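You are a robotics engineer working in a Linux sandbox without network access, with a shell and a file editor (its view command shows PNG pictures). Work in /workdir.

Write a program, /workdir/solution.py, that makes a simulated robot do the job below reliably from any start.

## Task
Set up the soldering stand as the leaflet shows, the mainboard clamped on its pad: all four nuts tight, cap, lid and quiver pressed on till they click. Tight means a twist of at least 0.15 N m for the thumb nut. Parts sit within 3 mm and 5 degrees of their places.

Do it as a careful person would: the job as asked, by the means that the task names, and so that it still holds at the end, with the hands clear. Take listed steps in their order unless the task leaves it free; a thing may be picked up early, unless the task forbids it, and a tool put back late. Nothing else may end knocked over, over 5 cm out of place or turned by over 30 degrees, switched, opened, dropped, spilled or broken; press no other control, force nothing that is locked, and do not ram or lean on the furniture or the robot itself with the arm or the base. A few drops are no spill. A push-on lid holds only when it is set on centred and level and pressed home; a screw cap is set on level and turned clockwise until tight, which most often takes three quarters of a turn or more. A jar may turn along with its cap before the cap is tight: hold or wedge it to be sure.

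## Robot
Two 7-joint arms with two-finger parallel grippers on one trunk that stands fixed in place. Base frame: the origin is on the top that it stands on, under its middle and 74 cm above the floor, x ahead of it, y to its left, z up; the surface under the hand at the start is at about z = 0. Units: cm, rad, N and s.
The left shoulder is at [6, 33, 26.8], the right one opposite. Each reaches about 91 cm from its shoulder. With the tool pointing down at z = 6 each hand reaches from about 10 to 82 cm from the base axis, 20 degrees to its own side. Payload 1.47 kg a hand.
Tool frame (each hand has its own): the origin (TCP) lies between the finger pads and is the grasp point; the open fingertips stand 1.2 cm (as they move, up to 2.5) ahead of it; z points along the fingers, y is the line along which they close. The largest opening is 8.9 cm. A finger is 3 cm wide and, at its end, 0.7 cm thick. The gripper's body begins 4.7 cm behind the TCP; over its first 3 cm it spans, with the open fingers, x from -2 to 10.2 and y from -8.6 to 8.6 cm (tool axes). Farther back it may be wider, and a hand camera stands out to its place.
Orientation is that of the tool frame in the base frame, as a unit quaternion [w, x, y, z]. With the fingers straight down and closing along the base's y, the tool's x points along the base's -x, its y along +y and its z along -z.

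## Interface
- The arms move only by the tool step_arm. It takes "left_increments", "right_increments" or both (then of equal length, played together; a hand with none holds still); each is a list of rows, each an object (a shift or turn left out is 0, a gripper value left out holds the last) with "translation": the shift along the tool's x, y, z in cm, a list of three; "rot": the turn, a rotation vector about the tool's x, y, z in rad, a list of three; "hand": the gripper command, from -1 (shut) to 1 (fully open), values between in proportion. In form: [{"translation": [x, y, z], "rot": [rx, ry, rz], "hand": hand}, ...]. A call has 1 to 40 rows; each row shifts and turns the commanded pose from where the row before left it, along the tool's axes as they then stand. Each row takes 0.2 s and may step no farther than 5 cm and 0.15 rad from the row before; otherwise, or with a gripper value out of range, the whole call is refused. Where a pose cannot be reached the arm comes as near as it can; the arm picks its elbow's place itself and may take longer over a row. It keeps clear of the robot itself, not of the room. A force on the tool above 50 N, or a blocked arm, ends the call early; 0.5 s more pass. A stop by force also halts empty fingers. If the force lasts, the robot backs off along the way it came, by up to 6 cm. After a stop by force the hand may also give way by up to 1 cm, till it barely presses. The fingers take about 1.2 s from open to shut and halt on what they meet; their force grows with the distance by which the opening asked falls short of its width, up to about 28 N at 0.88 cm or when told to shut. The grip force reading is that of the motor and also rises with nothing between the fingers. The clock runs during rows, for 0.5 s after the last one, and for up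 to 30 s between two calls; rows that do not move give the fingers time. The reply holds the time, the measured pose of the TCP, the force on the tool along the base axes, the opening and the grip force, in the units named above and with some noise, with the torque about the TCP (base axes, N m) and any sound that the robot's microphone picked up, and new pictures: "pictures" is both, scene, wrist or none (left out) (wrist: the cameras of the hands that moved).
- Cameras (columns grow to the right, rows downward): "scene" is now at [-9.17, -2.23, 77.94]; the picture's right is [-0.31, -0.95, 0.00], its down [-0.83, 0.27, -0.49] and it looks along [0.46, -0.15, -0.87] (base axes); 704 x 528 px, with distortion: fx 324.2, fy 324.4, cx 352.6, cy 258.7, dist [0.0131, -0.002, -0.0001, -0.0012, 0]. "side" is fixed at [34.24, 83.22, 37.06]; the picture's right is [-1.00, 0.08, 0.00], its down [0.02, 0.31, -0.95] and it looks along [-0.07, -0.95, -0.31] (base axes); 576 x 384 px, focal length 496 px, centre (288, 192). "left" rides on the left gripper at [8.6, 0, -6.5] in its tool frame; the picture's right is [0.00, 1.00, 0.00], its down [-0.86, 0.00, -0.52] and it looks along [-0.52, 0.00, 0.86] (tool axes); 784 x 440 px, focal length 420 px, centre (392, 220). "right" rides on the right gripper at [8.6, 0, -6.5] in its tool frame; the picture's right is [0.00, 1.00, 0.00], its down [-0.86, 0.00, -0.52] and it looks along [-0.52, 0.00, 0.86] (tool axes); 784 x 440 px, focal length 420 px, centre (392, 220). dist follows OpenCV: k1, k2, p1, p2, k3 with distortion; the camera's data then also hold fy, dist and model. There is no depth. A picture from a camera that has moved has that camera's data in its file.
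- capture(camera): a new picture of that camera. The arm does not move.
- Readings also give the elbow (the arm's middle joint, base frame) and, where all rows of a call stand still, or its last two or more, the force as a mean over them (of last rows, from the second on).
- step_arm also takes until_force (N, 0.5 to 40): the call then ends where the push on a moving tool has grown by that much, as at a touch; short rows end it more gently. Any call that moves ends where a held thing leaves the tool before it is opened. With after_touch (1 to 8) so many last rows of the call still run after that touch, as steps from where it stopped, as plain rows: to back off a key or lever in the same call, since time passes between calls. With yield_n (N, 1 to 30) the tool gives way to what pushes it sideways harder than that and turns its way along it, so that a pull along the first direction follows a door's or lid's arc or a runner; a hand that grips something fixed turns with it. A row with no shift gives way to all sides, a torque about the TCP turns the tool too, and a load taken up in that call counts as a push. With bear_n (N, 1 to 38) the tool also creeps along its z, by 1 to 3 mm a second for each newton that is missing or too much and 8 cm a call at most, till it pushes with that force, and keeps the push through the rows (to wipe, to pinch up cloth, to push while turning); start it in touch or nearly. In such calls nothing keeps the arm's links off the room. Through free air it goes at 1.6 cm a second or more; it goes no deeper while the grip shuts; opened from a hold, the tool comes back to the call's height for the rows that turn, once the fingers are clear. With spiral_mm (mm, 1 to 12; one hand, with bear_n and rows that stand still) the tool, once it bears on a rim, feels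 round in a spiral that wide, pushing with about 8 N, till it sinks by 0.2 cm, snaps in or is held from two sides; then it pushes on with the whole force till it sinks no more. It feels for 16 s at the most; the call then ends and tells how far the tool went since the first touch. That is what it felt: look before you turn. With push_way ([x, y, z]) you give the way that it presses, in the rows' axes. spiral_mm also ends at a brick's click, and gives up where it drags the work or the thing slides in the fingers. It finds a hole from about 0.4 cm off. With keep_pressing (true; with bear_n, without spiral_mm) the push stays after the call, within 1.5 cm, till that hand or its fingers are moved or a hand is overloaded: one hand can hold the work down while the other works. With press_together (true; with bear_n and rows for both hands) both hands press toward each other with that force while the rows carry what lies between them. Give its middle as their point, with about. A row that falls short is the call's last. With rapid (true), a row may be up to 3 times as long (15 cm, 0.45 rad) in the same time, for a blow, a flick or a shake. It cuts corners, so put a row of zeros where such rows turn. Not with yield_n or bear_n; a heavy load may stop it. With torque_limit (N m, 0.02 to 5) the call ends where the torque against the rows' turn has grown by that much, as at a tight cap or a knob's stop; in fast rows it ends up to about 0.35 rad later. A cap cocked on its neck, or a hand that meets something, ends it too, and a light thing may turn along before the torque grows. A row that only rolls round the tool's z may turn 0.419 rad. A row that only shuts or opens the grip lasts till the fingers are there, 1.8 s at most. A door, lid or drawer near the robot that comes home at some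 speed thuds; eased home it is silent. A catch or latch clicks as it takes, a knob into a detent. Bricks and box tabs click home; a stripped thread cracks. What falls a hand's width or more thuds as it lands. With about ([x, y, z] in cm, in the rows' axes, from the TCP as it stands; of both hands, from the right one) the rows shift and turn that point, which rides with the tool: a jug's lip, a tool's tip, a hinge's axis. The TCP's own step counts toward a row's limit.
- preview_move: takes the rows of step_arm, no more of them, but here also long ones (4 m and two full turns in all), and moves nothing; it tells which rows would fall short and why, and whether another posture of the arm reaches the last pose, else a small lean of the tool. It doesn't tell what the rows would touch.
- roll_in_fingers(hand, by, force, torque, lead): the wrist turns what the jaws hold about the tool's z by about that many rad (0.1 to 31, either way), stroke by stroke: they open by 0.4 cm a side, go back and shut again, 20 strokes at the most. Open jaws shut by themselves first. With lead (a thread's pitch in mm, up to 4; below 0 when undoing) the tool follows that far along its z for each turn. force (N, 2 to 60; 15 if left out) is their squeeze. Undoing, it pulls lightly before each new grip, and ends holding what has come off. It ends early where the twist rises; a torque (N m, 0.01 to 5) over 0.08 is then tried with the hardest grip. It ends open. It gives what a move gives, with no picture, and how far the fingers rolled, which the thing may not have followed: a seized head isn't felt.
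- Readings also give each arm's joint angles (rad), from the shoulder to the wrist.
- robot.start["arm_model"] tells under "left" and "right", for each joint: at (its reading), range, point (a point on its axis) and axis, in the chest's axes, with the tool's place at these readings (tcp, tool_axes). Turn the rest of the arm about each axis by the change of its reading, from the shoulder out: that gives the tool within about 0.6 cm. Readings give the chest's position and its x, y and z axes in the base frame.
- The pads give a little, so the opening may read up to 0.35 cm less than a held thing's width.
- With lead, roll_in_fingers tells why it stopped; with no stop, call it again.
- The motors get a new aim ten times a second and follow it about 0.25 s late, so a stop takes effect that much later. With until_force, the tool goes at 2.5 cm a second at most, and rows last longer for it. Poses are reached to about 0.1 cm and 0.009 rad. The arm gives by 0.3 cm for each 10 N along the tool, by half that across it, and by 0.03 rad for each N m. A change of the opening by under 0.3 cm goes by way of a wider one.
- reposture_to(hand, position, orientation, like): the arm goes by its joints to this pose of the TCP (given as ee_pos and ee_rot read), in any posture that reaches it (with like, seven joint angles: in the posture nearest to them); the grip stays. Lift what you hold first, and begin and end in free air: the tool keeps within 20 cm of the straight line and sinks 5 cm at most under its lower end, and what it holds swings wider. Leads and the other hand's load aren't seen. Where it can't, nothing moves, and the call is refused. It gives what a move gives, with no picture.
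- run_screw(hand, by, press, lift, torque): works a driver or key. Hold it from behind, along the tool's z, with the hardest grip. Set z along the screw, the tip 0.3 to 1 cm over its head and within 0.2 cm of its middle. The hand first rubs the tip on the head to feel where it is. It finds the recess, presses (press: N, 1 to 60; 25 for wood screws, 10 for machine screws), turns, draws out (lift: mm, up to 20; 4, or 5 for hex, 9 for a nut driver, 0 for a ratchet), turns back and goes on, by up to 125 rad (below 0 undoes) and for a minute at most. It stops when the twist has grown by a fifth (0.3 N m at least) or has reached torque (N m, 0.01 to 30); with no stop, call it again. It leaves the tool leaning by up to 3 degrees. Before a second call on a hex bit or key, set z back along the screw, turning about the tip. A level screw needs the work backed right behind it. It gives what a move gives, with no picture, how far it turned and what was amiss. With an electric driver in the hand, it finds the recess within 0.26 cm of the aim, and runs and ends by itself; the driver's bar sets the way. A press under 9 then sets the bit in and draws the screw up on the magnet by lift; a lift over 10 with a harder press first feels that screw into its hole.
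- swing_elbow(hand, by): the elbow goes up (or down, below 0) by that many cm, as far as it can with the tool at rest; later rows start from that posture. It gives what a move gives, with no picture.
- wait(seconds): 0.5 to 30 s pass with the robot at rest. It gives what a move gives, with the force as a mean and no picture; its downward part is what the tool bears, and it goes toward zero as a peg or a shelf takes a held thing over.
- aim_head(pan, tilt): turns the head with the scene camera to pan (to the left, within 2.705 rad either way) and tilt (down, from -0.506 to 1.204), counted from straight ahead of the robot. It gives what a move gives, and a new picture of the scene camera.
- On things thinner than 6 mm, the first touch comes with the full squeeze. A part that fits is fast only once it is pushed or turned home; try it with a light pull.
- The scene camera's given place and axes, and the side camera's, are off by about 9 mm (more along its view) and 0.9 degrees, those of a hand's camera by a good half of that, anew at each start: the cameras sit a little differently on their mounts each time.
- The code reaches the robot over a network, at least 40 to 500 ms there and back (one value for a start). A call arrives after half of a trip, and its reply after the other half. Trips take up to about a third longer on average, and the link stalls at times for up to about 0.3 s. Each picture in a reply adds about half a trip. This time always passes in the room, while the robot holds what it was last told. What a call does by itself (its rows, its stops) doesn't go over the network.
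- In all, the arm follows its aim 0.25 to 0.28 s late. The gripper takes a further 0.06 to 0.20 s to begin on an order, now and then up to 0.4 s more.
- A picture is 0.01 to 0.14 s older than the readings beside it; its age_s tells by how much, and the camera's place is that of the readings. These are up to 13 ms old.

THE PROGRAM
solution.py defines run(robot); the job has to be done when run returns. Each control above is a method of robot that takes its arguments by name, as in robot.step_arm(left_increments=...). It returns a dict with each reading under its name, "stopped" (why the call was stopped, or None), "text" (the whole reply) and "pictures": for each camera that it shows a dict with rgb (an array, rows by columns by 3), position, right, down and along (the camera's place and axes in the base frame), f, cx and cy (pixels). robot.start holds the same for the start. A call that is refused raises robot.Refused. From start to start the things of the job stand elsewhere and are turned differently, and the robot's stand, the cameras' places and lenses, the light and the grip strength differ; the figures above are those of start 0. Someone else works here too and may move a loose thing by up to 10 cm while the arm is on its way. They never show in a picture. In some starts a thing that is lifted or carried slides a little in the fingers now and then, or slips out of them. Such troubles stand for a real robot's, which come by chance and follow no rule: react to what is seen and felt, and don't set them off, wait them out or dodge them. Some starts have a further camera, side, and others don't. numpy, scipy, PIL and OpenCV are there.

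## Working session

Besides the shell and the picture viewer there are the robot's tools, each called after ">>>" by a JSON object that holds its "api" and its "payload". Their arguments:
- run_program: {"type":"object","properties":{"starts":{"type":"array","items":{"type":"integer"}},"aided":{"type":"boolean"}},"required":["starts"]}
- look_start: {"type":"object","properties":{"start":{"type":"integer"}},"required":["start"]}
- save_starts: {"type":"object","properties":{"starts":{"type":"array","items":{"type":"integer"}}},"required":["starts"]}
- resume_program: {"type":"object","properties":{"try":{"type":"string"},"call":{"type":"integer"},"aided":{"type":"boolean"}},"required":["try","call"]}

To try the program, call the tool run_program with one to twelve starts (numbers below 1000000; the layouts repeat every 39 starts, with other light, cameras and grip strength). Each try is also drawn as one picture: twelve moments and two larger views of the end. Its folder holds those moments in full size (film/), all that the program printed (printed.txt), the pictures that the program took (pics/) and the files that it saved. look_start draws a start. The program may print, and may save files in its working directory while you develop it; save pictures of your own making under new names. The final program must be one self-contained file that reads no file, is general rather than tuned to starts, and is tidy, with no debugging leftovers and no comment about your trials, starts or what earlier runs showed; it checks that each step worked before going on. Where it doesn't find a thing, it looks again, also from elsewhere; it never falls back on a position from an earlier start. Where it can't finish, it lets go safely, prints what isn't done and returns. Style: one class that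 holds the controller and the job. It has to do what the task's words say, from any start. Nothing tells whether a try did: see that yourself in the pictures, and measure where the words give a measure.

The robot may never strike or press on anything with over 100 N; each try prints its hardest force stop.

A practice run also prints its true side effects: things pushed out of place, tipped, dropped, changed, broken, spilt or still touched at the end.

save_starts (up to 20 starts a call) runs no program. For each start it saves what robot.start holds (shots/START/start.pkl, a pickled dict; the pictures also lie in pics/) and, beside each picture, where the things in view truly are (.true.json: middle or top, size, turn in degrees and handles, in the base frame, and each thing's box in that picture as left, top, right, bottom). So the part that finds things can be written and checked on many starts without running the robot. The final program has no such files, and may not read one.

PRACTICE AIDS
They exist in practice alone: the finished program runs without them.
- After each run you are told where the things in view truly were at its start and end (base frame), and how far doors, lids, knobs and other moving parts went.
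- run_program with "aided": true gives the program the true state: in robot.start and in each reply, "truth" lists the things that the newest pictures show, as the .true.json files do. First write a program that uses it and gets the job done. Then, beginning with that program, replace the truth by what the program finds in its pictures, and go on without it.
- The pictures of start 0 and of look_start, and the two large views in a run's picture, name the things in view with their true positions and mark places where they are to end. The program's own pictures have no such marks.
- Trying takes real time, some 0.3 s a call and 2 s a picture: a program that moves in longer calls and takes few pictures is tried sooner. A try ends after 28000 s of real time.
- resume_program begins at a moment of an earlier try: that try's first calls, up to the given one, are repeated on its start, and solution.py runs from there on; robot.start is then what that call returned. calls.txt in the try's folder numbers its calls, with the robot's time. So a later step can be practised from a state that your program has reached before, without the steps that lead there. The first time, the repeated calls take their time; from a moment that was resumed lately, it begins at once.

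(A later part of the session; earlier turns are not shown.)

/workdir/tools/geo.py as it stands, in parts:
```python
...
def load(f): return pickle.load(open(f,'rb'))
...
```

```bash
cd /workdir; cat src/60_handle.py src/90_dev.py; cat mk.sh build.sh ex4.py ex5.py ex6.py; cat tools/t_plan.py tools/vis.py
```

```text
    # ------------------------------------------------------- taking and putting

    def follow(self, thing, view):
        """Refit a resting thing's place and turn on one picture; tells whether it shows there."""
        kind = thing.kind
        weights = np.array([0, 0, 1e3 if kind is BASE else 1e5, 1e7, 1e7, 0])
        nudges = [(0.3 * x, 0.3 * y, 0, 0) for x, y in ((1, 0), (-1, 0), (0, 1), (0, -1))]
        pose, met = self.refit(kind, view, self.others(thing), (thing.pose, np.eye(4), weights), nudges)
        self.note("follow", kind.name, (pose - thing.pose)[:3, 3].round(2), round(yaw_of(pose @ inverse(thing.pose)), 3), round(met, 2))
        if met < (0.5 if kind is BASE else 0.42):
            return False
        self.relocate(thing, pose)
        return True

    def follow_hold(self, thing, plan, view, fresh=False):
        """Refit how a part sits between the fingers: freshly gripped it is still at the height where it lay."""
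        kind, expected = thing.kind, view.tool @ inverse(plan.hold)
        if fresh:
            weights = np.array([1e2, 2e3, 1e5, 1e5, 2e4, 1e3])
            nudges = [(0, y, 0, turn) for y in (0, 0.2, -0.2) for turn in (0, 0.06, -0.06) if kind.fold]
            nudges += [(0.3, 0, 0, 0), (-0.3, 0, 0, 0)]
        else:
            weights = np.array([3e3, 2e3, 3e3, 1e5, 2e4, 1e3])
            nudges = [(0, 0, 0.35, 0), (0.35, 0, 0, 0), (-0.35, 0, 0, 0), (0, 0, 0.7, 0)]
        pose, met = self.refit(kind, view, NOTHING, (expected, view.tool, weights), nudges)
        self.note("hold", kind.name, carry(inverse(view.tool) @ pose, kind.middle).round(2), 'change', (carry(inverse(view.tool) @ pose, kind.middle) - carry(inverse(plan.hold), kind.middle)).round(2), turn_of(inverse(view.tool) @ pose @ inverse(expected) @ view.tool).round(3), round(met, 2))
        if met > 0.35:
            plan.hold = inverse(pose) @ view.tool
        return met > 0.35

    def holding(self, plan):
        return plan.width - 0.6 < self.width(plan.arm) < plan.width + 0.35

    def lower(self, arm, pose, force=3.0, stride=0.12):
        """Go gently to a pose, or till something is touched; gives what is left of the way."""
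        self.move(arm, pose, stride, until_force=force)
        return pose[:3, 3] - self.pose(arm)[:3, 3]

    def push(self, arm, shift, force, stride=0.12):
        """Go gently by a shift from where the tool is, or till the hand meets a force."""
        self.aim = {}
        self.lower(arm, shifted(self.pose(arm), shift), force, stride)

    def let_go(self, arm, width, way=UP):
        self.grip(arm, width)
        self.load[arm] = np.zeros((0, 3))
        self.move(arm, shifted(self.pose(arm), way * HOVER), 1.0, pictures="wrist")

    def take(self, thing, plan):
        """Grip a part as planned and lift it; tells whether the hand got it."""
        arm, thing.pose = plan.arm, plan.start
        pick = thing.pose @ plan.hold
        way = unit(UP - pick[:3, 1] * pick[2, 1])
        if not self.travel(arm, shifted(pick, way * HOVER), pick):
            return False
        self.grip(arm, plan.opening, pictures="wrist")
        if not self.follow(thing, self.look(arm)):
            return False
        if not self.close_on(thing, plan, way):
            self.shunned.append((arm, pick))
            self.let_go(arm, plan.opening, way)
            return False
        view = self.look(arm)
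        hand = inverse(view.tool) @ thing.pose
        gripped = UP * carry(plan.hold, UP * fingertip(plan.width))[2]
        plan.hold = inverse(shifted(hand, (0, -carry(hand, gripped)[1], 0)))
        self.follow_hold(thing, plan, view, fresh=True)
        thing.pose, plan.pick = view.tool @ inverse(plan.hold), self.pose(arm)
        self.load[arm] = carry(inverse(plan.hold), thing.kind.hull[::7])
        self.lower(arm, shifted(plan.pick, way * HOVER), 9.0, 0.45)
        if self.now["stopped"] and self.holding(plan) and (self.pose(arm) - plan.pick)[2, 3] < HOVER - 1:
            self.lower(arm, plan.pick)
            self.let_go(arm, plan.opening, way)
            return False
        return True

    def close_on(self, thing, plan, way):
        """Lower the open fingers round a part and shut them; tells whether it is between them."""
        arm, pick = plan.arm, thing.pose @ plan.hold
        self.lower(arm, shifted(pick, way * 1.4), 4.0, 0.5)
        if self.now["stopped"]:
            return False
        short = -self.lower(arm, pick) @ way
        if short > 0.12 and not self.now["stopped"]:
            self.push(arm, -way * short, 3.0)
        if (self.pose(arm) - pick)[:3, 3] @ way > 0.35:
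            return False
        self.grip(arm, 0.0, pictures="wrist")
        return self.holding(plan)

    def set_down(self, thing, plan, put):
        """Carry a held part to a pose of the tool at which it stands on the bench, and leave it there."""
        arm = plan.arm
        if self.travel(arm, shifted(put, UP * 1.5), put) and self.holding(plan):
            self.lower(arm, shifted(put, UP * -0.4), 2.0)
            thing.pose = self.pose(arm) @ inverse(plan.hold)
            self.let_go(arm, plan.width + 0.8)

    def free_hand(self, thing, plan):
        """Put down a part that is still held, where it came from or on the bare mat; or note where it fell."""
        arm, lowest = plan.arm, carry(plan.pick @ inverse(plan.hold), thing.kind.hull)[:, 2].min()
        if self.holding(plan):
            self.set_down(thing, plan, plan.pick)
        for spot in self.free_spots(thing, SEATS[0]) if len(self.load[arm]) and self.holding(plan) else ():
            for turn in spins(4):
                if len(self.load[arm]) and self.holding(plan):
                    lifted = shifted(plan.pick, -np.r_[plan.pick[:2, 3], lowest - self.level])
                    self.set_down(thing, plan, shifted(turn @ lifted, spot))
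        if len(self.load[arm]):
            if self.holding(plan):
                self.push(arm, -UP * self.pose(arm)[2, 3], 3.0, 0.4)
                self.let_go(arm, plan.width + 0.8)
            self.load[arm] = np.zeros((0, 3))
            below = self.pose(arm) @ inverse(plan.hold)
            thing.pose = shifted(below, UP * (self.level - carry(below, thing.kind.hull)[:, 2].min()))

    # ------------------------------------------------------ seating and fastening

    def line_up(self, thing, plan):
        """Bring a held part over its seat and sight both; tells whether it is ready to go in."""
        arm, seat = plan.arm, plan.seat
        base_fresh = False
        for _ in range(4):
            put = plan.end @ plan.hold
            there = self.travel(arm, shifted(put, plan.end[:3, 2] * (seat.entry + 1.5)), put, pictures="wrist")
            if not self.holding(plan):
                return False
            if there:
                view, end = self.look(arm), inverse(self.base.pose) @ plan.end
                if not self.follow_hold(thing, plan, view):
                    return False
                if self.follow(self.base, view) or base_fresh:
                    plan.end = self.base.pose @ end
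                    return True
                base_fresh = self.find_base()
            if not (self.holding(plan) and self.replan_end(thing, plan)):
                return False
        return False

    def insert(self, plan):
        """Feel a part that is lined up into its seat, as far as it goes freely; tells whether it went in."""
        arm, seat, put, way = plan.arm, plan.seat, plan.end @ plan.hold, plan.end[:3, 2]
        slack = seat.drop + {None: 0.13, "click": 0.35, "screw": seat.entry + 0.2}[seat.fix]

        def short():
            self.note("   short", (self.pose(arm) - put)[:3, 3].round(2), self.now[arm + "_wrist_force"], str(self.now["stopped"])[26:70], self.now.get("heard") or "")
            return (self.pose(arm) - put)[:3, 3] @ way

        self.lower(arm, shifted(put, way * (seat.entry + 0.5)), 4.0, 0.3)
        if not self.now["stopped"]:
            self.lower(arm, shifted(put, way * -0.3), stride=0.12 if seat.entry < 3 else 0.2)
        left = short()
        for feel in (False, True, False):
            if not self.holding(plan) or left > seat.entry + 0.4:
                return False
            if feel and (left > slack or seat.fix == "screw"):
                self.play(arm, [{}] * 3, bear_n=8.0, spiral_mm=3.5, push_way=(-way @ self.pose(arm)[:3, :3]).tolist())
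                left = short()
            elif left > slack:
                self.push(arm, -way * (left + 0.5), 7.0)
                left = short()
        return self.holding(plan) and (seat.entry - 0.45 if seat.fix == "screw" else -0.6) < left <= slack

    def clicked(self):
        return bool(self.sounds) and any(word in self.sounds[-1] for word in ("snap", "click"))

    def press_home(self, plan):
        """Press a held part that is in its seat till it clicks."""
        for force in (12.0, 17.0, 22.0):
            if not self.clicked():
                self.push(plan.arm, -plan.end[:3, 2] * (0.5 + force / 25), force, 0.08)
                self.note("   pressed", force, (self.pose(plan.arm) - plan.end @ plan.hold)[:3, 3].round(2), self.now[plan.arm + "_wrist_force"], str(self.now["stopped"])[26:70], self.sounds)
        return self.clicked()

    def screw_down(self, plan):
        """Run a held nut down its stud and tighten it; one that jams early is run off again."""
        arm, rolled, stops = plan.arm, 0.0, 0
        while stops < 2 and rolled < 2 * NUT_RUN:
            self.order("roll_in_fingers", hand=arm, by=31.0, force=15.0, torque=NUT_TORQUE, lead=NUT_PITCH)
            stroke = abs(self.now.get("fingers rolled", 0.0))
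            tight = "twist" in (self.now["stopped"] or "")
            self.note("   rolled", stroke, (self.pose(arm) - plan.end @ plan.hold)[:3, 3].round(2), self.now["stopped"], self.now.get("heard") or "")
            if not tight and (self.now["stopped"] or stroke < 1.0):
                return False
            rolled += stroke
            stops = stops + 1 if tight and (stops == 0 or stroke < 1.5) else int(tight)
        if stops and rolled < 0.6 * NUT_RUN:
            for _ in range(int(rolled / 12) + 1):
                self.order("roll_in_fingers", hand=arm, by=-12.0, force=25.0, lead=-NUT_PITCH)
            return False
        return stops > 0

    def sits(self, thing, seat, view):
        """Whether a part shows at its seat: in one picture or, failing that, in two more."""
        expected = thing.pose
        for _ in range(2):
            off = inverse(expected) @ thing.pose if self.follow(thing, view) else None
            if off is not None and np.linalg.norm(off[:3, 3]) < 0.2 and np.linalg.norm(turn_of(off)) < 0.06:
                return True
            thing.pose = expected
            end = inverse(self.base.pose) @ expected
            if not self.follow(self.base, view):
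                break
            thing.pose = expected = self.base.pose @ end
        return self.examine(thing, self.views_on(self.middle(thing), thing))

    def examine(self, thing, views):
        """Whether some views show a part within the job's tolerance of where it is believed to be."""
        kind, end = thing.kind, inverse(self.base.pose) @ thing.pose
        level = self.base.pose, np.eye(4), np.array([0, 0, 0, 1e6, 1e6, 0])
        pose, met = self.fit(BASE, self.base.pose, views, self.others(self.base), (0.5, 0.3, 0.15, 0.1), level)
        if met > 0.5:
            self.relocate(self.base, pose)
        expected = self.base.pose @ end
        loose = expected, np.eye(4), np.array([10, 10, 10, 2e3, 2e3, 10])
        thing.pose, met = self.fit(kind, expected, views, self.others(thing), (0.4, 0.25, 0.15, 0.1, 0.07), loose)
        off = np.linalg.norm(carry(thing.pose, kind.middle) - carry(expected, kind.middle))
        turned = np.linalg.norm(turn_of(inverse(expected) @ thing.pose))
        self.note("examine", kind.name, (carry(thing.pose, kind.middle) - carry(expected, kind.middle)).round(2), round(np.degrees(turned), 1), round(met, 2))
        return met > 0.42 and off < (0.6 if kind is IRON else 0.3) and turned < np.radians(6)

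    def fit_in(self, thing, plan):
        """Carry a held part to its seat, put it in, fasten it and let go; tells whether it sits."""
        arm, seat = plan.arm, plan.seat
        for _ in range(3):
            if not self.line_up(thing, plan):
                return False
            self.sounds = []
            if self.insert(plan):
                break
            if not self.holding(plan):
                return False
            self.lower(arm, shifted(plan.end @ plan.hold, plan.end[:3, 2] * (seat.entry + 1.5)), 9.0, 0.4)
        else:
            return False
        fast = self.press_home(plan) if seat.fix == "click" else self.screw_down(plan) if seat.fix else True
        if thing.kind is IRON:
            self.skyline = 19.5
        self.let_go(arm, plan.width + 0.8, -self.pose(arm)[:3, 2] if thing.kind is IRON else UP)
        thing.pose = plan.end
        if self.sits(thing, seat, self.look(arm)) and fast:
            thing.pose, thing.seat = self.base.pose @ seat.pose @ frame(turn=UP * yaw_of(inverse(self.seat_pose(seat)) @ plan.end)), seat
        return thing.seat is seat

    # ------------------------------------------------------------------ the job

    def prepare(self):
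        """Get to know the room, the cameras and where everything lies; tells whether the base was found."""
        for arm in ARMS:
            self.park(arm)
        self.measure_room()
        for aside in SWEEPS:
            views = self.sweep(aside)
            self.map_mat(views)
            self.things = self.find(BASE, views, NOTHING, 1)
            if self.things:
                self.base = self.things[0]
                for arm in ARMS:
                    if arm not in self.calibrated:
                        self.calibrate(arm)
            if len(self.calibrated) == 2 or (self.things and self.calibrated and aside == SWEEPS[-1]):
                self.take_stock(views)
                return True
        return False

    def fill(self, seat):
        """Bring a part into a seat, by way of the bare mat if it lies awkwardly; tells whether that worked."""
        for _ in range(7):
            thing = self.seek(seat.kind)
            if thing is None:
                return False
            thing.misses += 1
            plan = self.plan_direct(thing, seat) or self.plan_detour(thing, seat)
            self.note("plan", seat.kind.name, *(() if plan is None else (plan.arm, 'direct' if plan.seat else 'detour', round(plan.cost, 2), inverse(plan.hold)[:3, 3].round(2), 'lean', round(np.degrees(np.pi - tilt_of(plan.hold))), 'slants', [round(np.degrees(np.pi - tilt_of(p @ plan.hold))) for p in (plan.start, plan.end)], 'to', plan.end[:3, 3].round(1), round(np.degrees(tilt_of(plan.end))))))
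            if plan is None or not self.take(thing, plan):
                continue
            if plan.seat is None and self.holding(plan):
                thing.misses -= 1
                self.set_down(thing, plan, plan.end @ plan.hold)
            elif self.holding(plan) and self.fit_in(thing, plan):
                return True
            if len(self.load[plan.arm]):
                self.free_hand(thing, plan)
        return False

    def note(self, *a):
        print(round(self.now['t'], 1), f'#{_N[0]}', *a, flush=True)


import json as _json, sys as _sys, pickle as _pickle, base64 as _b64, zlib as _zlib
_LOG = []
_N = [0]
_TEXTS = []
_look = SolderingStand.look
def _dev_look(self, arm):
    view = _look(self, arm)
    _LOG.append(dict(arm=arm, width=self.width(arm), position=list(map(float, self.now['pictures'][arm]['position'])), t=self.now['t'], call=_N[0],
                     tag=getattr(self, 'tag', ''), caller=_sys._getframe(1).f_code.co_name))
    _json.dump(_LOG, open('looks.json', 'w'))
    return view
SolderingStand.look = _dev_look
_order = SolderingStand.order
def _stack():
    import traceback
    return [f.name for f in traceback.extract_stack()][::-1]
def _dev_order(self, control, **k):
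    r = _order(self, control, **k)
    refused = str(r['stopped']).startswith('refused')
    _N[0] += not refused
    arm = k.get('hand') or ('left' if 'left_increments' in k else 'right')
    rows = k.get(arm + '_increments', [])
    who = '<'.join(n for n in _stack() if n not in ('play', 'move', '_dev_order', '_stack', '<genexpr>', '<listcomp>', '_dev_look'))[:28]
    opts = {a: b for a, b in k.items() if a not in ('left_increments', 'right_increments', 'position', 'orientation', 'like', 'hand', 'push_way', 'pictures')}
    extra = [l for l in r['text'].split('\n') if not l.startswith(('t:', 'left_', 'right_', 'chest', 'head pan', 'stopped in', 'left joints', 'right joints'))]
    if refused: extra = []
    if control == 'reposture_to':
        q = self.joints(arm)
        extra.append(f"q{q.round(2).tolist()}")
        if refused or np.abs(q - k['like']).max() > .1:
            extra.append(f"LIKE{np.round(k['like'], 2).tolist()} pos{np.round(k['position'], 1).tolist()} other{self.joints(self.other(arm)).round(2).tolist()}")
            self.note('POSTURE', r['stopped'], *extra)
    elif r['stopped'] and 'as much as was asked' not in r['stopped'] and 'sank' not in r['stopped'] and 'twist' not in r['stopped'] or 'reach' in r['text'] or r.get('heard') not in (None, 'snap'):
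        self.note('ODD', control, who, r['stopped'], *extra)
    with open('log.txt', 'a') as f:
        f.write(f"#{_N[0]} t{r['t']:.1f} {control} {arm[0]} n{len(rows)} {who} {opts} -> {np.round(self.pose(arm)[:3, 3], 2).tolist()} F{r[arm + '_wrist_force']} w{r[arm + '_width']} g{r[arm + '_gripper_force']} | {str(r['stopped']).split('; the commanded')[0].replace('stopped in ', '').replace('the force on the tool changed by as much as was asked', 'TOUCH')} | {' / '.join(extra)[:600]}\n")
    return r
SolderingStand.order = _dev_order
_KEEP = ('mat', 'mount', 'tint', 'trays', 'racks', 'offset', 'calibrated', 'skyline', 'shunned', 'level')
def _dump(s, name):
    _pickle.dump(dict({k: getattr(s, k) for k in _KEEP}, room=s.room.__dict__, call=_N[0],
                      things=[dict(t.__dict__, kind=t.kind.name, seat=None if t.seat is None else [x is t.seat for x in SEATS].index(True)) for t in s.things]), open(name, 'wb'))
def _restore(s, st):
    for k in _KEEP: setattr(s, k, st.get(k, 0.07))
    s.room = SimpleNamespace(**st['room']); _N[0] = st['call']
    s.things = [SimpleNamespace(**dict({'misses': 0}, **t) | dict(kind={k.name: k for k in KINDS}[t['kind']], seat=None if t['seat'] is None else SEATS[t['seat']])) for t in st['things']]
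    s.base = s.things[0]
np.set_printoptions(suppress=True, linewidth=200)
def _which(robot, starts):
    return min(starts, key=lambda n: np.abs(np.subtract(starts[n], robot.start['left_ee_pos'] + robot.start['right_ee_pos'])).sum())
#!/bin/bash
# mk.sh tail [state.pkl] [python line] : dev build, maybe with an embedded state
cd /workdir; cat src/90_dev.py $1 > /tmp/tail.py
if [ -n "$2" ]; then python3 -c "
import sys,zlib,base64,pickle
b=open('$2','rb').read();print('STATE=',base64.b64encode(zlib.compress(b)),file=open('/tmp/tail.py','a'));print('resume at call',pickle.loads(b)['call'])"; fi
echo "$3" >> /tmp/tail.py; ./build.sh /tmp/tail.py; python3 -c "import solution"
#!/bin/bash
# build.sh [tail file] : solution.py from src/
cd /workdir; cat src/[0-8]*.py ${1:-src/90_dev.py} > solution.py
def run(robot):
    s=SolderingStand(robot)
    try:
        if 'STATE' in globals(): _restore(s,_pickle.loads(_zlib.decompress(_b64.b64decode(STATE))))
        else: s.prepare()
        for k,seat in enumerate(SEATS):
            if any(t.seat is seat for t in s.things): continue
            _dump(s,f'state{k}.pkl'); s.tag=f'{k} {seat.kind.name}'; s.note('=====',s.tag)
            if not s.fill(seat): s.note('FAILED'); break
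            if k>=globals().get('LAST',99): break
        _dump(s,f'state{k+1}.pkl')
        for a in ARMS: s.park(a)
    finally: print(' '*3000)
def stiction(s):
    arm='left';p0=hand_down(s.base.pose[:3,3]+(0,1,9),-.7);s.travel(arm,p0)
    def rec(tag):
        e=s.pose(arm)@inverse(s.aim[arm]);print(tag,(s.aim[arm]-p0)[:3,3].round(2),'err',(s.pose(arm)-s.aim[arm])[:3,3].round(2),(turn_of(e)*1000).round().astype(int),(1000*(s.joints(arm)-q0)).round().astype(int))
    q0=s.joints(arm);rec('start')
    for ax in np.eye(3):
        for k in [*range(1,8),*range(6,-1,-1)]:
            s.move(arm,shifted(p0,ax*.05*k));rec('step')
    rng=np.random.default_rng(1)
    for trial in range(6):
        p=shifted(p0,rng.normal(size=3)*1.5);s.move(arm,p);rec('plain')
        pts=[(.35*(1-k/10)*np.array([np.cos(2.1*k),np.sin(2.1*k),0])) for k in range(11)];rows=[];prev=np.zeros(3)
        for q in pts: rows.append({'translation':((q-prev)@p[:3,:3]).tolist()});prev=q
        s.play(arm,rows);rec('  dither')
        s.order('wait',seconds=1.5);rec('  wait')
        for k in range(3): s.move(arm,shifted(p,(0,0,-.3*(k+1))),.1);rec('  down')
def run(robot):
    s=SolderingStand(robot);n=_which(robot,STARTS)
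    try:
        s.prepare()
        if n==2: stiction(s)
        for k in {1:range(12),0:range(12,20),3:range(12,20),2:(2,3,6,8,9)}[n]:
            seat=SEATS[k];_dump(s,f'state{k}.pkl'); s.tag=f'{k} {seat.kind.name}'; s.note('=====',s.tag)
            if not s.fill(seat): s.note('FAILED'); break
        _dump(s,f'state{k+1}.pkl')
        s.views_on(s.middle(s.base),distance=30.)
        for a in ARMS: s.park(a)
    finally: print(' '*3000)
def run(robot):
    s=SolderingStand(robot);n=_which(robot,STARTS);out=[]
    try:
        for a in ARMS: s.park(a)
        s.measure_room();arm='right'
        cases={1:[((0,0),0.),((0,0),-1.2)],2:[((6,33),-1.3),((6,33),-.6)],4:[((6,-33),0.),((6,-33),1.1)],5:[((0,0),-.6),((6,33),-1.75)]}[n]
        for c,d in cases:
            c=np.array([*c,0.]);u=np.array([np.cos(d),np.sin(d),0]);R=26. if d!=-1.2 else 20.
            for yaw in np.arange(8)*np.pi/4:
                p0=hand_down(c+u*R+UP*16,d+yaw)
                if not s.travel(arm,p0): print('no',c,d,yaw);continue
                for z in (2.5,13.):
                    for lean in (0,-.35,.45):
                        p1=hand_down(c+u*R+UP*z,d+yaw,lean);ch=inverse(s.pose(arm))@p1
                        rows=[{'translation':ch[:3,3].tolist(),'rot':turn_of(ch).tolist()}]+[{'translation':(-.55*u@p1[:3,:3]).tolist()}]*38
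                        try: r=robot.preview_move(right_increments=rows)
                        except robot.Refused as e: r={'text':'refused '+str(e)}
                        if len(out)<2: print(r)
                        out.append(dict(c=c,u=u,d=d,yaw=yaw,z=z,lean=lean,p1=p1,q=s.joints(arm),other=s.joints('left'),text=r['text']))
                _pickle.dump(out,open('prev.pkl','wb'))
    finally: print(' '*3000)
from vis import *
import pickle
def stock(n):
    s,V=survey(n);s.note=lambda *a:None;s.level=0.
    f=f'/workdir/tools/stock_{n}.pkl'
    if not os.path.exists(f):
        s.mat=np.zeros(FLOOR.shape[:2],bool);room=s.room;s.map_mat(V);s.things=s.find(BASE,V,NOTHING,1);s.base=s.things[0];s.base.pose=laid_flat(s.base.pose,0);s.take_stock(V)
        solution._dump(s,f)
    solution._restore(s,load(f));s.calibrated=set(ARMS)
    for t in s.things[1:]:
        lo=carry(t.pose,t.kind.hull)[:,2].min();lev=t.kind.lies if len(t.kind.rack) else s.level_under(s.middle(t))
        if tilt_of(t.pose)<.2 or t.kind.reversible and tilt_of(t.pose)>2.9: t.pose=laid_flat(t.pose,lev-t.kind.hull[:,2].min())
        else: t.pose=s.settled(t.kind,shifted(t.pose,UP*(lev-lo)))
    return s
def show(p):
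    return 'NONE' if p is None else f"{p.arm[0]} c{p.cost:.1f} sl{[round(np.degrees(np.pi-tilt_of(q@p.hold))) for q in (p.start,p.end)]}"+('' if p.seat else f" DETOUR off{inverse(p.hold)[:3,3].round(1)} to{p.end[:2,3].round()} tilt{np.degrees(tilt_of(p.end)):.0f}")
if __name__=='__main__':
  for n in map(int,sys.argv[1:]):
    s=stock(n);out=[];T=time.time()
    for seat in SEATS:
        c=[t for t in s.things if t.kind is seat.kind and t.seat is None]
        if not c: out.append(f'{seat.kind.name}: MISSING');continue
        t=max(c,key=lambda t:t.score)
        for _ in range(3):
            t0=time.time();p=s.plan_direct(t,seat) or s.plan_detour(t,seat);dt=time.time()-t0
            if p is None or not p.seat or p.cost>1.5 or dt>5: out.append(f"{seat.kind.name}@{s.middle(t)[:2].round()} t{np.degrees(tilt_of(t.pose)):.0f} {show(p)} {dt:.0f}s")
            if p is None or p.seat: break
            t.pose=laid_flat(p.end,0) if tilt_of(p.end)<1 else p.end
        t.pose,t.seat=(p.end if p else s.seat_pose(seat)),seat
    print(n,s.base.pose[:2,3].round(),round(np.degrees(yaw_of(s.base.pose))),f'{time.time()-T:.0f}s','\n   '+'\n   '.join(out),flush=True)
import sys,time; sys.path.insert(0,'/workdir/tools'); sys.path.insert(0,'/workdir')
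from geo import load,mont,glob,json
from solution import *
np.set_printoptions(suppress=True,linewidth=160,precision=2)
def stand(n):
    return SolderingStand(SimpleNamespace(start=load(f'/workdir/shots/{n%39}/start.pkl')))
def draw(s,view,kind,pose,size=220,r=None,g=1.3,txt='',hidden=NOTHING):
    c=carry(pose,kind.middle);eye=s.camera(view)[:3,3];u=s.pixels(view,c);r=r or kind.size*1.15+.6
    k=size/(2*r*420/np.linalg.norm(c-eye));A=np.array([[k,0,size/2-k*u[0]],[0,k,size/2-k*u[1]]])
    im=cv2.warpAffine(cv2.convertScaleAbs(view.image[...,::-1],alpha=g),A,(size,size),flags=cv2.INTER_CUBIC)
    m=s.match(kind,pose,view,hidden,0.)
    if m:
        for p in s.pixels(view,carry(pose,m.points))@A[:,:2].T+A[:,2]: cv2.circle(im,(int(p[0]*8),int(p[1]*8)),7,(255,0,255),-1,cv2.LINE_AA,3)
    cv2.putText(im,txt,(2,12),0,.4,(0,255,255),1)
    return im
def classmap(s,view):
    cols=dict(mat=(60,90,60),white=(230,230,230),grey=(255,200,120),slate=(120,120,120),black=(200,0,200),red=(0,0,255),orange=(0,120,255),gold=(0,180,220),yellow=(0,255,255),blue=(255,80,0),green=(0,255,0))
    out=np.zeros(view.image.shape,np.uint8)
    for p,c in cols.items(): out[s.likeness(view.colours,p)>.5]=c
    return out
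def survey(n):
    s=stand(n);sv=load(sorted(glob.glob(f'/workdir/runs/*_start{n}/survey.pkl'))[-1]);s.room=SimpleNamespace(**sv['room'])
    return s,[s.view_of(w['arm'],w['pic'],8.88) for w in sv['views']]
import os
KIND={k.name:k for k in KINDS}
import solution
def looks(s,d):
    L=json.load(open(d+'/looks.json'));P=[f for f in sorted(glob.glob(d+'/pics/*.json')) if 'scene' not in f and 'side' not in f and 'true' not in f];C=[json.load(open(f)) for f in P]
    def view(i):
        l=L[i];k=min(range(len(P)),key=lambda k:np.abs(np.subtract(C[k]['position'],l['position'])).sum()+1e-4*abs(k-i));c=dict(C[k]);c['rgb']=cv2.imread(P[k][:-5]+'.png')[...,::-1].copy()
        v=s.view_of(l['arm'],c,l['width']);v.log=l;v.file=P[k][:-5]+'.png';return v
    return L,view
def replay(run,state='state0.pkl'):
    d=glob.glob(f'/workdir/runs/{run}*')[0];s=stand(int(d.split('start')[-1]));solution._restore(s,load(state if '/' in state else f'{d}/{state}'))
    return s,*looks(s,d)
def plane(s,v,pose,hx,hy,z,k=20,g=1.3):
    X,Y=np.meshgrid(np.arange(-hx,hx,1/k),np.arange(hy,-hy,-1/k));P=carry(pose,np.stack([X,Y,X*0+z],-1))
    return cv2.convertScaleAbs(cv2.remap(v.image[...,::-1].copy(),*np.float32(np.moveaxis(s.pixels(v,P),-1,0)),cv2.INTER_CUBIC),alpha=g)
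def overlay(s,v,items,g=1.5):
    im=cv2.convertScaleAbs(v.image[...,::-1],alpha=g)
    for kind,pose,hidden in items:
        m=s.match(kind,pose,v,hidden,0.)
        if m:
            for p,q in zip(s.pixels(v,carry(pose,m.points)),m.weight**.5/(1+(m.miss/1.2)**4)): cv2.circle(im,(int(p[0]*8),int(p[1]*8)),9,(0,255,0) if q>.5 else (0,0,255),-1,cv2.LINE_AA,3)
    return im
```

```bash
cd /workdir; for d in runs/012_start*; do echo $d; cut -c1-900 $d/printed.txt | grep -v '^ *$' | head -24; done; python3 - <<'E'
import pickle,glob,collections,re
for d in sorted(glob.glob('runs/012_start*')):
    o=pickle.load(open(d+'/prev.pkl','rb'));print(d,len(o))
    for x in o[:60:9]: print('  ',x['c'],x['d'],round(x['yaw'],2),x['z'],x['lean'],x['text'][:420].replace('\n',' | '))
E
```

```text
runs/012_start1
{'stopped': None, 'text': "right hand would fall short: row 26, 27, 28, 29, 30, 31, 32, 33, 34, 35, 36, 37, 38, 39 (row 26: the arm would meet the robot's body; short by 0.7 cm and 0.0 rad; no clear posture reaches the last pose from here; it does with the tool turned by [0.367, 0.367, 0.0] rad about the base axes)", 'right hand would fall short': "row 26, 27, 28, 29, 30, 31, 32, 33, 34, 35, 36, 37, 38, 39 (row 26: the arm would meet the robot's body; short by 0.7 cm and 0.0 rad; no clear posture reaches the last pose from here; it does with the tool turned by [0.367, 0.367, 0.0] rad about the base axes)", 'pictures': {}}
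{'stopped': None, 'text': "right hand would fall short: row 19, 20, 21, 22, 23, 24, 25, 26, 27, 28, 29, 30, 31, 32, 33, 34, 35, 36, 37, 38, 39 (row 19: the arm would meet the robot's body; short by 0.5 cm and 0.0 rad; no clear posture reaches the last pose from here)", 'right hand would fall short': "row 19, 20, 21, 22, 23, 24, 25, 26, 27, 28, 29, 30, 31, 32, 33, 34, 35, 36, 37, 38, 39 (row 19: the arm would meet the robot's body; short by 0.5 cm and 0.0 rad; no clear posture reaches the last pose from here)", 'pictures': {}}
no [0. 0. 0.] -1.2 0.0
no [0. 0. 0.] -1.2 0.7853981633974483
no [0. 0. 0.] -1.2 1.5707963267948966
no [0. 0. 0.] -1.2 2.356194490192345
no [0. 0. 0.] -1.2 3.141592653589793
no [0. 0. 0.] -1.2 3.9269908169872414
no [0. 0. 0.] -1.2 4.71238898038469
no [0. 0. 0.] -1.2 5.497787143782138
runs/012_start2
{'stopped': None, 'text': "right hand would fall short: row 18, 19, 20, 21, 22, 23, 24, 25, 26, 27, 28, 29, 30, 31, 32, 33, 34, 35, 36, 37, 38, 39 (row 18: the arm would meet the robot's body; short by 0.5 cm and 0.0 rad; no clear posture reaches the last pose from here)", 'right hand would fall short': "row 18, 19, 20, 21, 22, 23, 24, 25, 26, 27, 28, 29, 30, 31, 32, 33, 34, 35, 36, 37, 38, 39 (row 18: the arm would meet the robot's body; short by 0.5 cm and 0.0 rad; no clear posture reaches the last pose from here)", 'pictures': {}}
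{'stopped': None, 'text': 'right hand would fall short: row 3, 4, 5, 6, 7, 8, 9, 10, 11, 12, 13, 14, 15, 16, 17, 18, 19, 20, 21, 22, 23, 24, 25, 26, 27, 28, 29, 30, 31, 32, 33, 34, 35, 36, 37, 38, 39 (row 3: the arm would meet the other arm; short by 0.9 cm and 0.0 rad; no clear posture reaches the last pose from here)', 'right hand would fall short': 'row 3, 4, 5, 6, 7, 8, 9, 10, 11, 12, 13, 14, 15, 16, 17, 18, 19, 20, 21, 22, 23, 24, 25, 26, 27, 28, 29, 30, 31, 32, 33, 34, 35, 36, 37, 38, 39 (row 3: the arm would meet the other arm; short by 0.9 cm and 0.0 rad; no clear posture reaches the last pose from here)', 'pictures': {}}
29.2 #10 POSTURE None q[1.27, -0.09, 0.13, 2.35, 0.01, 0.88, -2.8] LIKE[1.4, -0.09, 0.0, 2.35, 0.0, 0.88, -2.8] pos[13.0, 7.9, 16.0] other[0.04, -0.5, -0.02, 1.65, -0.01, 2.0, -2.4]
40.5 #12 POSTURE None q[1.22, -0.09, 0.18, 2.35, 0.02, 0.87, 2.68] LIKE[1.4, -0.09, 0.0, 2.35, 0.0, 0.88, 2.7] pos[13.0, 7.9, 16.0] other[0.04, -0.5, -0.02, 1.65, -0.01, 2.0, -2.4]
runs/012_start4
{'stopped': None, 'text': "right hand would fall short: row 12, 13, 14, 15, 16, 17, 18, 19, 20, 21, 22, 23, 24, 25, 26, 27, 28, 29, 30, 31, 32, 33, 34, 35, 36, 37, 38, 39 (row 12: the arm would meet the robot's body; short by 0.9 cm and 0.0 rad; no clear posture reaches the last pose from here)", 'right hand would fall short': "row 12, 13, 14, 15, 16, 17, 18, 19, 20, 21, 22, 23, 24, 25, 26, 27, 28, 29, 30, 31, 32, 33, 34, 35, 36, 37, 38, 39 (row 12: the arm would meet the robot's body; short by 0.9 cm and 0.0 rad; no clear posture reaches the last pose from here)", 'pictures': {}}
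{'stopped': None, 'text': "right hand would fall short: row 1, 2, 3, 4, 5, 6, 7, 8, 9, 10, 11, 12, 13, 14, 15, 16, 17, 18, 19, 20, 21, 22, 23, 24, 25, 26, 27, 28, 29, 30, 31, 32, 33, 34, 35, 36, 37, 38, 39 (row 1: the arm would meet the robot's body; short by 5.3 cm and 0.14 rad; no clear posture reaches the last pose from here)", 'right hand would fall short': "row 1, 2, 3, 4, 5, 6, 7, 8, 9, 10, 11, 12, 13, 14, 15, 16, 17, 18, 19, 20, 21, 22, 23, 24, 25, 26, 27, 28, 29, 30, 31, 32, 33, 34, 35, 36, 37, 38, 39 (row 1: the arm would meet the robot's body; short by 5.3 cm and 0.14 rad; no clear posture reaches the last pose from here)", 'pictures': {}}
runs/012_start5
{'stopped': None, 'text': "right hand would fall short: row 25, 26, 27, 28, 29, 30, 31, 32, 33, 34, 35, 36, 37, 38, 39 (row 25: the arm would meet the robot's body; short by 0.4 cm and 0.0 rad; no clear posture reaches the last pose from here; it does with the tool turned by [-0.105, 0.506, 0.0] rad about the base axes)", 'right hand would fall short': "row 25, 26, 27, 28, 29, 30, 31, 32, 33, 34, 35, 36, 37, 38, 39 (row 25: the arm would meet the robot's body; short by 0.4 cm and 0.0 rad; no clear posture reaches the last pose from here; it does with the tool turned by [-0.105, 0.506, 0.0] rad about the base axes)", 'pictures': {}}
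{'stopped': None, 'text': "right hand would fall short: row 19, 20, 21, 22, 23, 24, 25, 26, 27, 28, 29, 30, 31, 32, 33, 34, 35, 36, 37, 38, 39 (row 19: the arm would meet the robot's body; short by 0.5 cm and 0.0 rad; no clear posture reaches the last pose from here)", 'right hand would fall short': "row 19, 20, 21, 22, 23, 24, 25, 26, 27, 28, 29, 30, 31, 32, 33, 34, 35, 36, 37, 38, 39 (row 19: the arm would meet the robot's body; short by 0.5 cm and 0.0 rad; no clear posture reaches the last pose from here)", 'pictures': {}}
no [ 6. 33.  0.] -1.75 0.0
no [ 6. 33.  0.] -1.75 0.7853981633974483
no [ 6. 33.  0.] -1.75 1.5707963267948966
no [ 6. 33.  0.] -1.75 2.356194490192345
no [ 6. 33.  0.] -1.75 3.141592653589793
no [ 6. 33.  0.] -1.75 3.9269908169872414
no [ 6. 33.  0.] -1.75 4.71238898038469
no [ 6. 33.  0.] -1.75 5.497787143782138
runs/012_start1 48
   [0. 0. 0.] 0.0 0.0 2.5 0 right hand would fall short: row 26, 27, 28, 29, 30, 31, 32, 33, 34, 35, 36, 37, 38, 39 (row 26: the arm would meet the robot's body; short by 0.7 cm and 0.0 rad; no clear posture reaches the last pose from here; it does with the tool turned by [0.367, 0.367, 0.0] rad about the base axes)
   [0. 0. 0.] 0.0 0.79 13.0 0 every row is in reach
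   [0. 0. 0.] 0.0 2.36 2.5 0 right hand would fall short: row 32, 33, 34, 35, 36, 37, 38, 39 (row 32: the arm would meet the robot's body; short by 0.6 cm and 0.0 rad; no clear posture reaches the last pose from here)
   [0. 0. 0.] 0.0 3.14 13.0 0 every row is in reach
   [0. 0. 0.] 0.0 4.71 2.5 0 right hand would fall short: row 28, 29, 30, 31, 32, 33, 34, 35, 36, 37, 38, 39 (row 28: the arm would meet the robot's body; short by 0.8 cm and 0.0 rad; no clear posture reaches the last pose from here)
   [0. 0. 0.] 0.0 5.5 13.0 0 every row is in reach
runs/012_start2 96
   [ 6. 33.  0.] -1.3 0.0 2.5 0 right hand would fall short: row 18, 19, 20, 21, 22, 23, 24, 25, 26, 27, 28, 29, 30, 31, 32, 33, 34, 35, 36, 37, 38, 39 (row 18: the arm would meet the robot's body; short by 0.5 cm and 0.0 rad; no clear posture reaches the last pose from here)
   [ 6. 33.  0.] -1.3 0.79 13.0 0 right hand would fall short: row 16, 17, 18, 19, 20, 21, 22, 23, 24, 25, 26, 27, 28, 29, 30, 31, 32, 33, 34, 35, 36, 37, 38, 39 (row 16: the arm would meet the other arm; short by 0.4 cm and 0.0 rad; no clear posture reaches the last pose from here)
   [ 6. 33.  0.] -1.3 2.36 2.5 0 right hand would fall short: row 19, 20, 21, 22, 23, 24, 25, 26, 27, 28, 29, 30, 31, 32, 33, 34, 35, 36, 37, 38, 39 (row 19: the arm would meet the other arm; short by 0.7 cm and 0.0 rad; no clear posture reaches the last pose from here)
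   [ 6. 33.  0.] -1.3 3.14 13.0 0 right hand would fall short: row 15, 16, 17, 18, 19, 20, 21, 22, 23, 24, 25, 26, 27, 28, 29, 30, 31, 32, 33, 34, 35, 36, 37, 38, 39 (row 15: the arm would meet the other arm; short by 0.4 cm and 0.0 rad; no clear posture reaches the last pose from here)
   [ 6. 33.  0.] -1.3 4.71 2.5 0 right hand would fall short: row 19, 20, 21, 22, 23, 24, 25, 26, 27, 28, 29, 30, 31, 32, 33, 34, 35, 36, 37, 38, 39 (row 19: the arm would meet the other arm; short by 0.6 cm and 0.0 rad; no clear posture reaches the last pose from here)
   [ 6. 33.  0.] -1.3 5.5 13.0 0 right hand would fall short: row 17, 18, 19, 20, 21, 22, 23, 24, 25, 26, 27, 28, 29, 30, 31, 32, 33, 34, 35, 36, 37, 38, 39 (row 17: the arm would meet the other arm; short by 0.4 cm and 0.0 rad; no clear posture reaches the last pose from here)
   [ 6. 33.  0.] -0.6 0.79 2.5 0 right hand would fall short: row 25, 26, 27, 28, 29, 30, 31, 32, 33, 34, 35, 36, 37, 38, 39 (row 25: the arm would meet the robot's body; short by 0.4 cm and 0.0 rad; no clear posture reaches the last pose from here)
runs/012_start4 96
   [  6. -33.   0.] 0.0 0.0 2.5 0 right hand would fall short: row 12, 13, 14, 15, 16, 17, 18, 19, 20, 21, 22, 23, 24, 25, 26, 27, 28, 29, 30, 31, 32, 33, 34, 35, 36, 37, 38, 39 (row 12: the arm would meet the robot's body; short by 0.9 cm and 0.0 rad; no clear posture reaches the last pose from here)
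   [  6. -33.   0.] 0.0 0.79 13.0 0 right hand would fall short: row 27, 28, 29, 30, 31, 32, 33, 34, 35, 36, 37, 38, 39 (row 27: the arm would meet the robot's body; short by 0.4 cm and 0.0 rad; no clear posture reaches the last pose from here)
   [  6. -33.   0.] 0.0 2.36 2.5 0 right hand would fall short: row 17, 18, 19, 20, 21, 22, 23, 24, 25, 26, 27, 28, 29, 30, 31, 32, 33, 34, 35, 36, 37, 38, 39 (row 17: the arm would meet the robot's body; short by 0.6 cm and 0.0 rad; no clear posture reaches the last pose from here)
   [  6. -33.   0.] 0.0 3.14 13.0 0 right hand would fall short: row 26, 27, 28, 29, 30, 31, 32, 33, 34, 35, 36, 37, 38, 39 (row 26: the arm would meet the robot's body; short by 0.6 cm and 0.0 rad; no clear posture reaches the last pose from here)
   [  6. -33.   0.] 0.0 4.71 2.5 0 right hand would fall short: row 17, 18, 19, 20, 21, 22, 23, 24, 25, 26, 27, 28, 29, 30, 31, 32, 33, 34, 35, 36, 37, 38, 39 (row 17: the arm would meet the robot's body; short by 0.6 cm and 0.0 rad; no clear posture reaches the last pose from here)
   [  6. -33.   0.] 0.0 5.5 13.0 0 right hand would fall short: row 27, 28, 29, 30, 31, 32, 33, 34, 35, 36, 37, 38, 39 (row 27: the arm would meet the robot's body; short by 0.5 cm and 0.0 rad; no clear posture reaches the last pose from here)
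   [  6. -33.   0.] 1.1 0.79 2.5 0 right hand would fall short: row 13, 14, 15, 16, 17, 18, 19, 20, 21, 22, 23, 24, 25, 26, 27, 28, 29, 30, 31, 32, 33, 34, 35, 36, 37, 38, 39 (row 13: the arm would meet the robot's body; short by 0.4 cm and 0.0 rad; no clear posture reaches the last pose from here)
runs/012_start5 48
   [0. 0. 0.] -0.6 0.0 2.5 0 right hand would fall short: row 25, 26, 27, 28, 29, 30, 31, 32, 33, 34, 35, 36, 37, 38, 39 (row 25: the arm would meet the robot's body; short by 0.4 cm and 0.0 rad; no clear posture reaches the last pose from here; it does with the tool turned by [-0.105, 0.506, 0.0] rad about the base axes)
   [0. 0. 0.] -0.6 0.79 13.0 0 every row is in reach
   [0. 0. 0.] -0.6 2.36 2.5 0 right hand would fall short: row 32, 33, 34, 35, 36, 37, 38, 39 (row 32: the arm would meet the robot's body; short by 0.6 cm and 0.0 rad; no clear posture reaches the last pose from here)
   [0. 0. 0.] -0.6 3.14 13.0 0 every row is in reach
   [0. 0. 0.] -0.6 4.71 2.5 0 right hand would fall short: row 28, 29, 30, 31, 32, 33, 34, 35, 36, 37, 38, 39 (row 28: the arm would meet the robot's body; short by 0.8 cm and 0.0 rad; no clear posture reaches the last pose from here)
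   [0. 0. 0.] -0.6 5.5 13.0 0 every row is in reach
```

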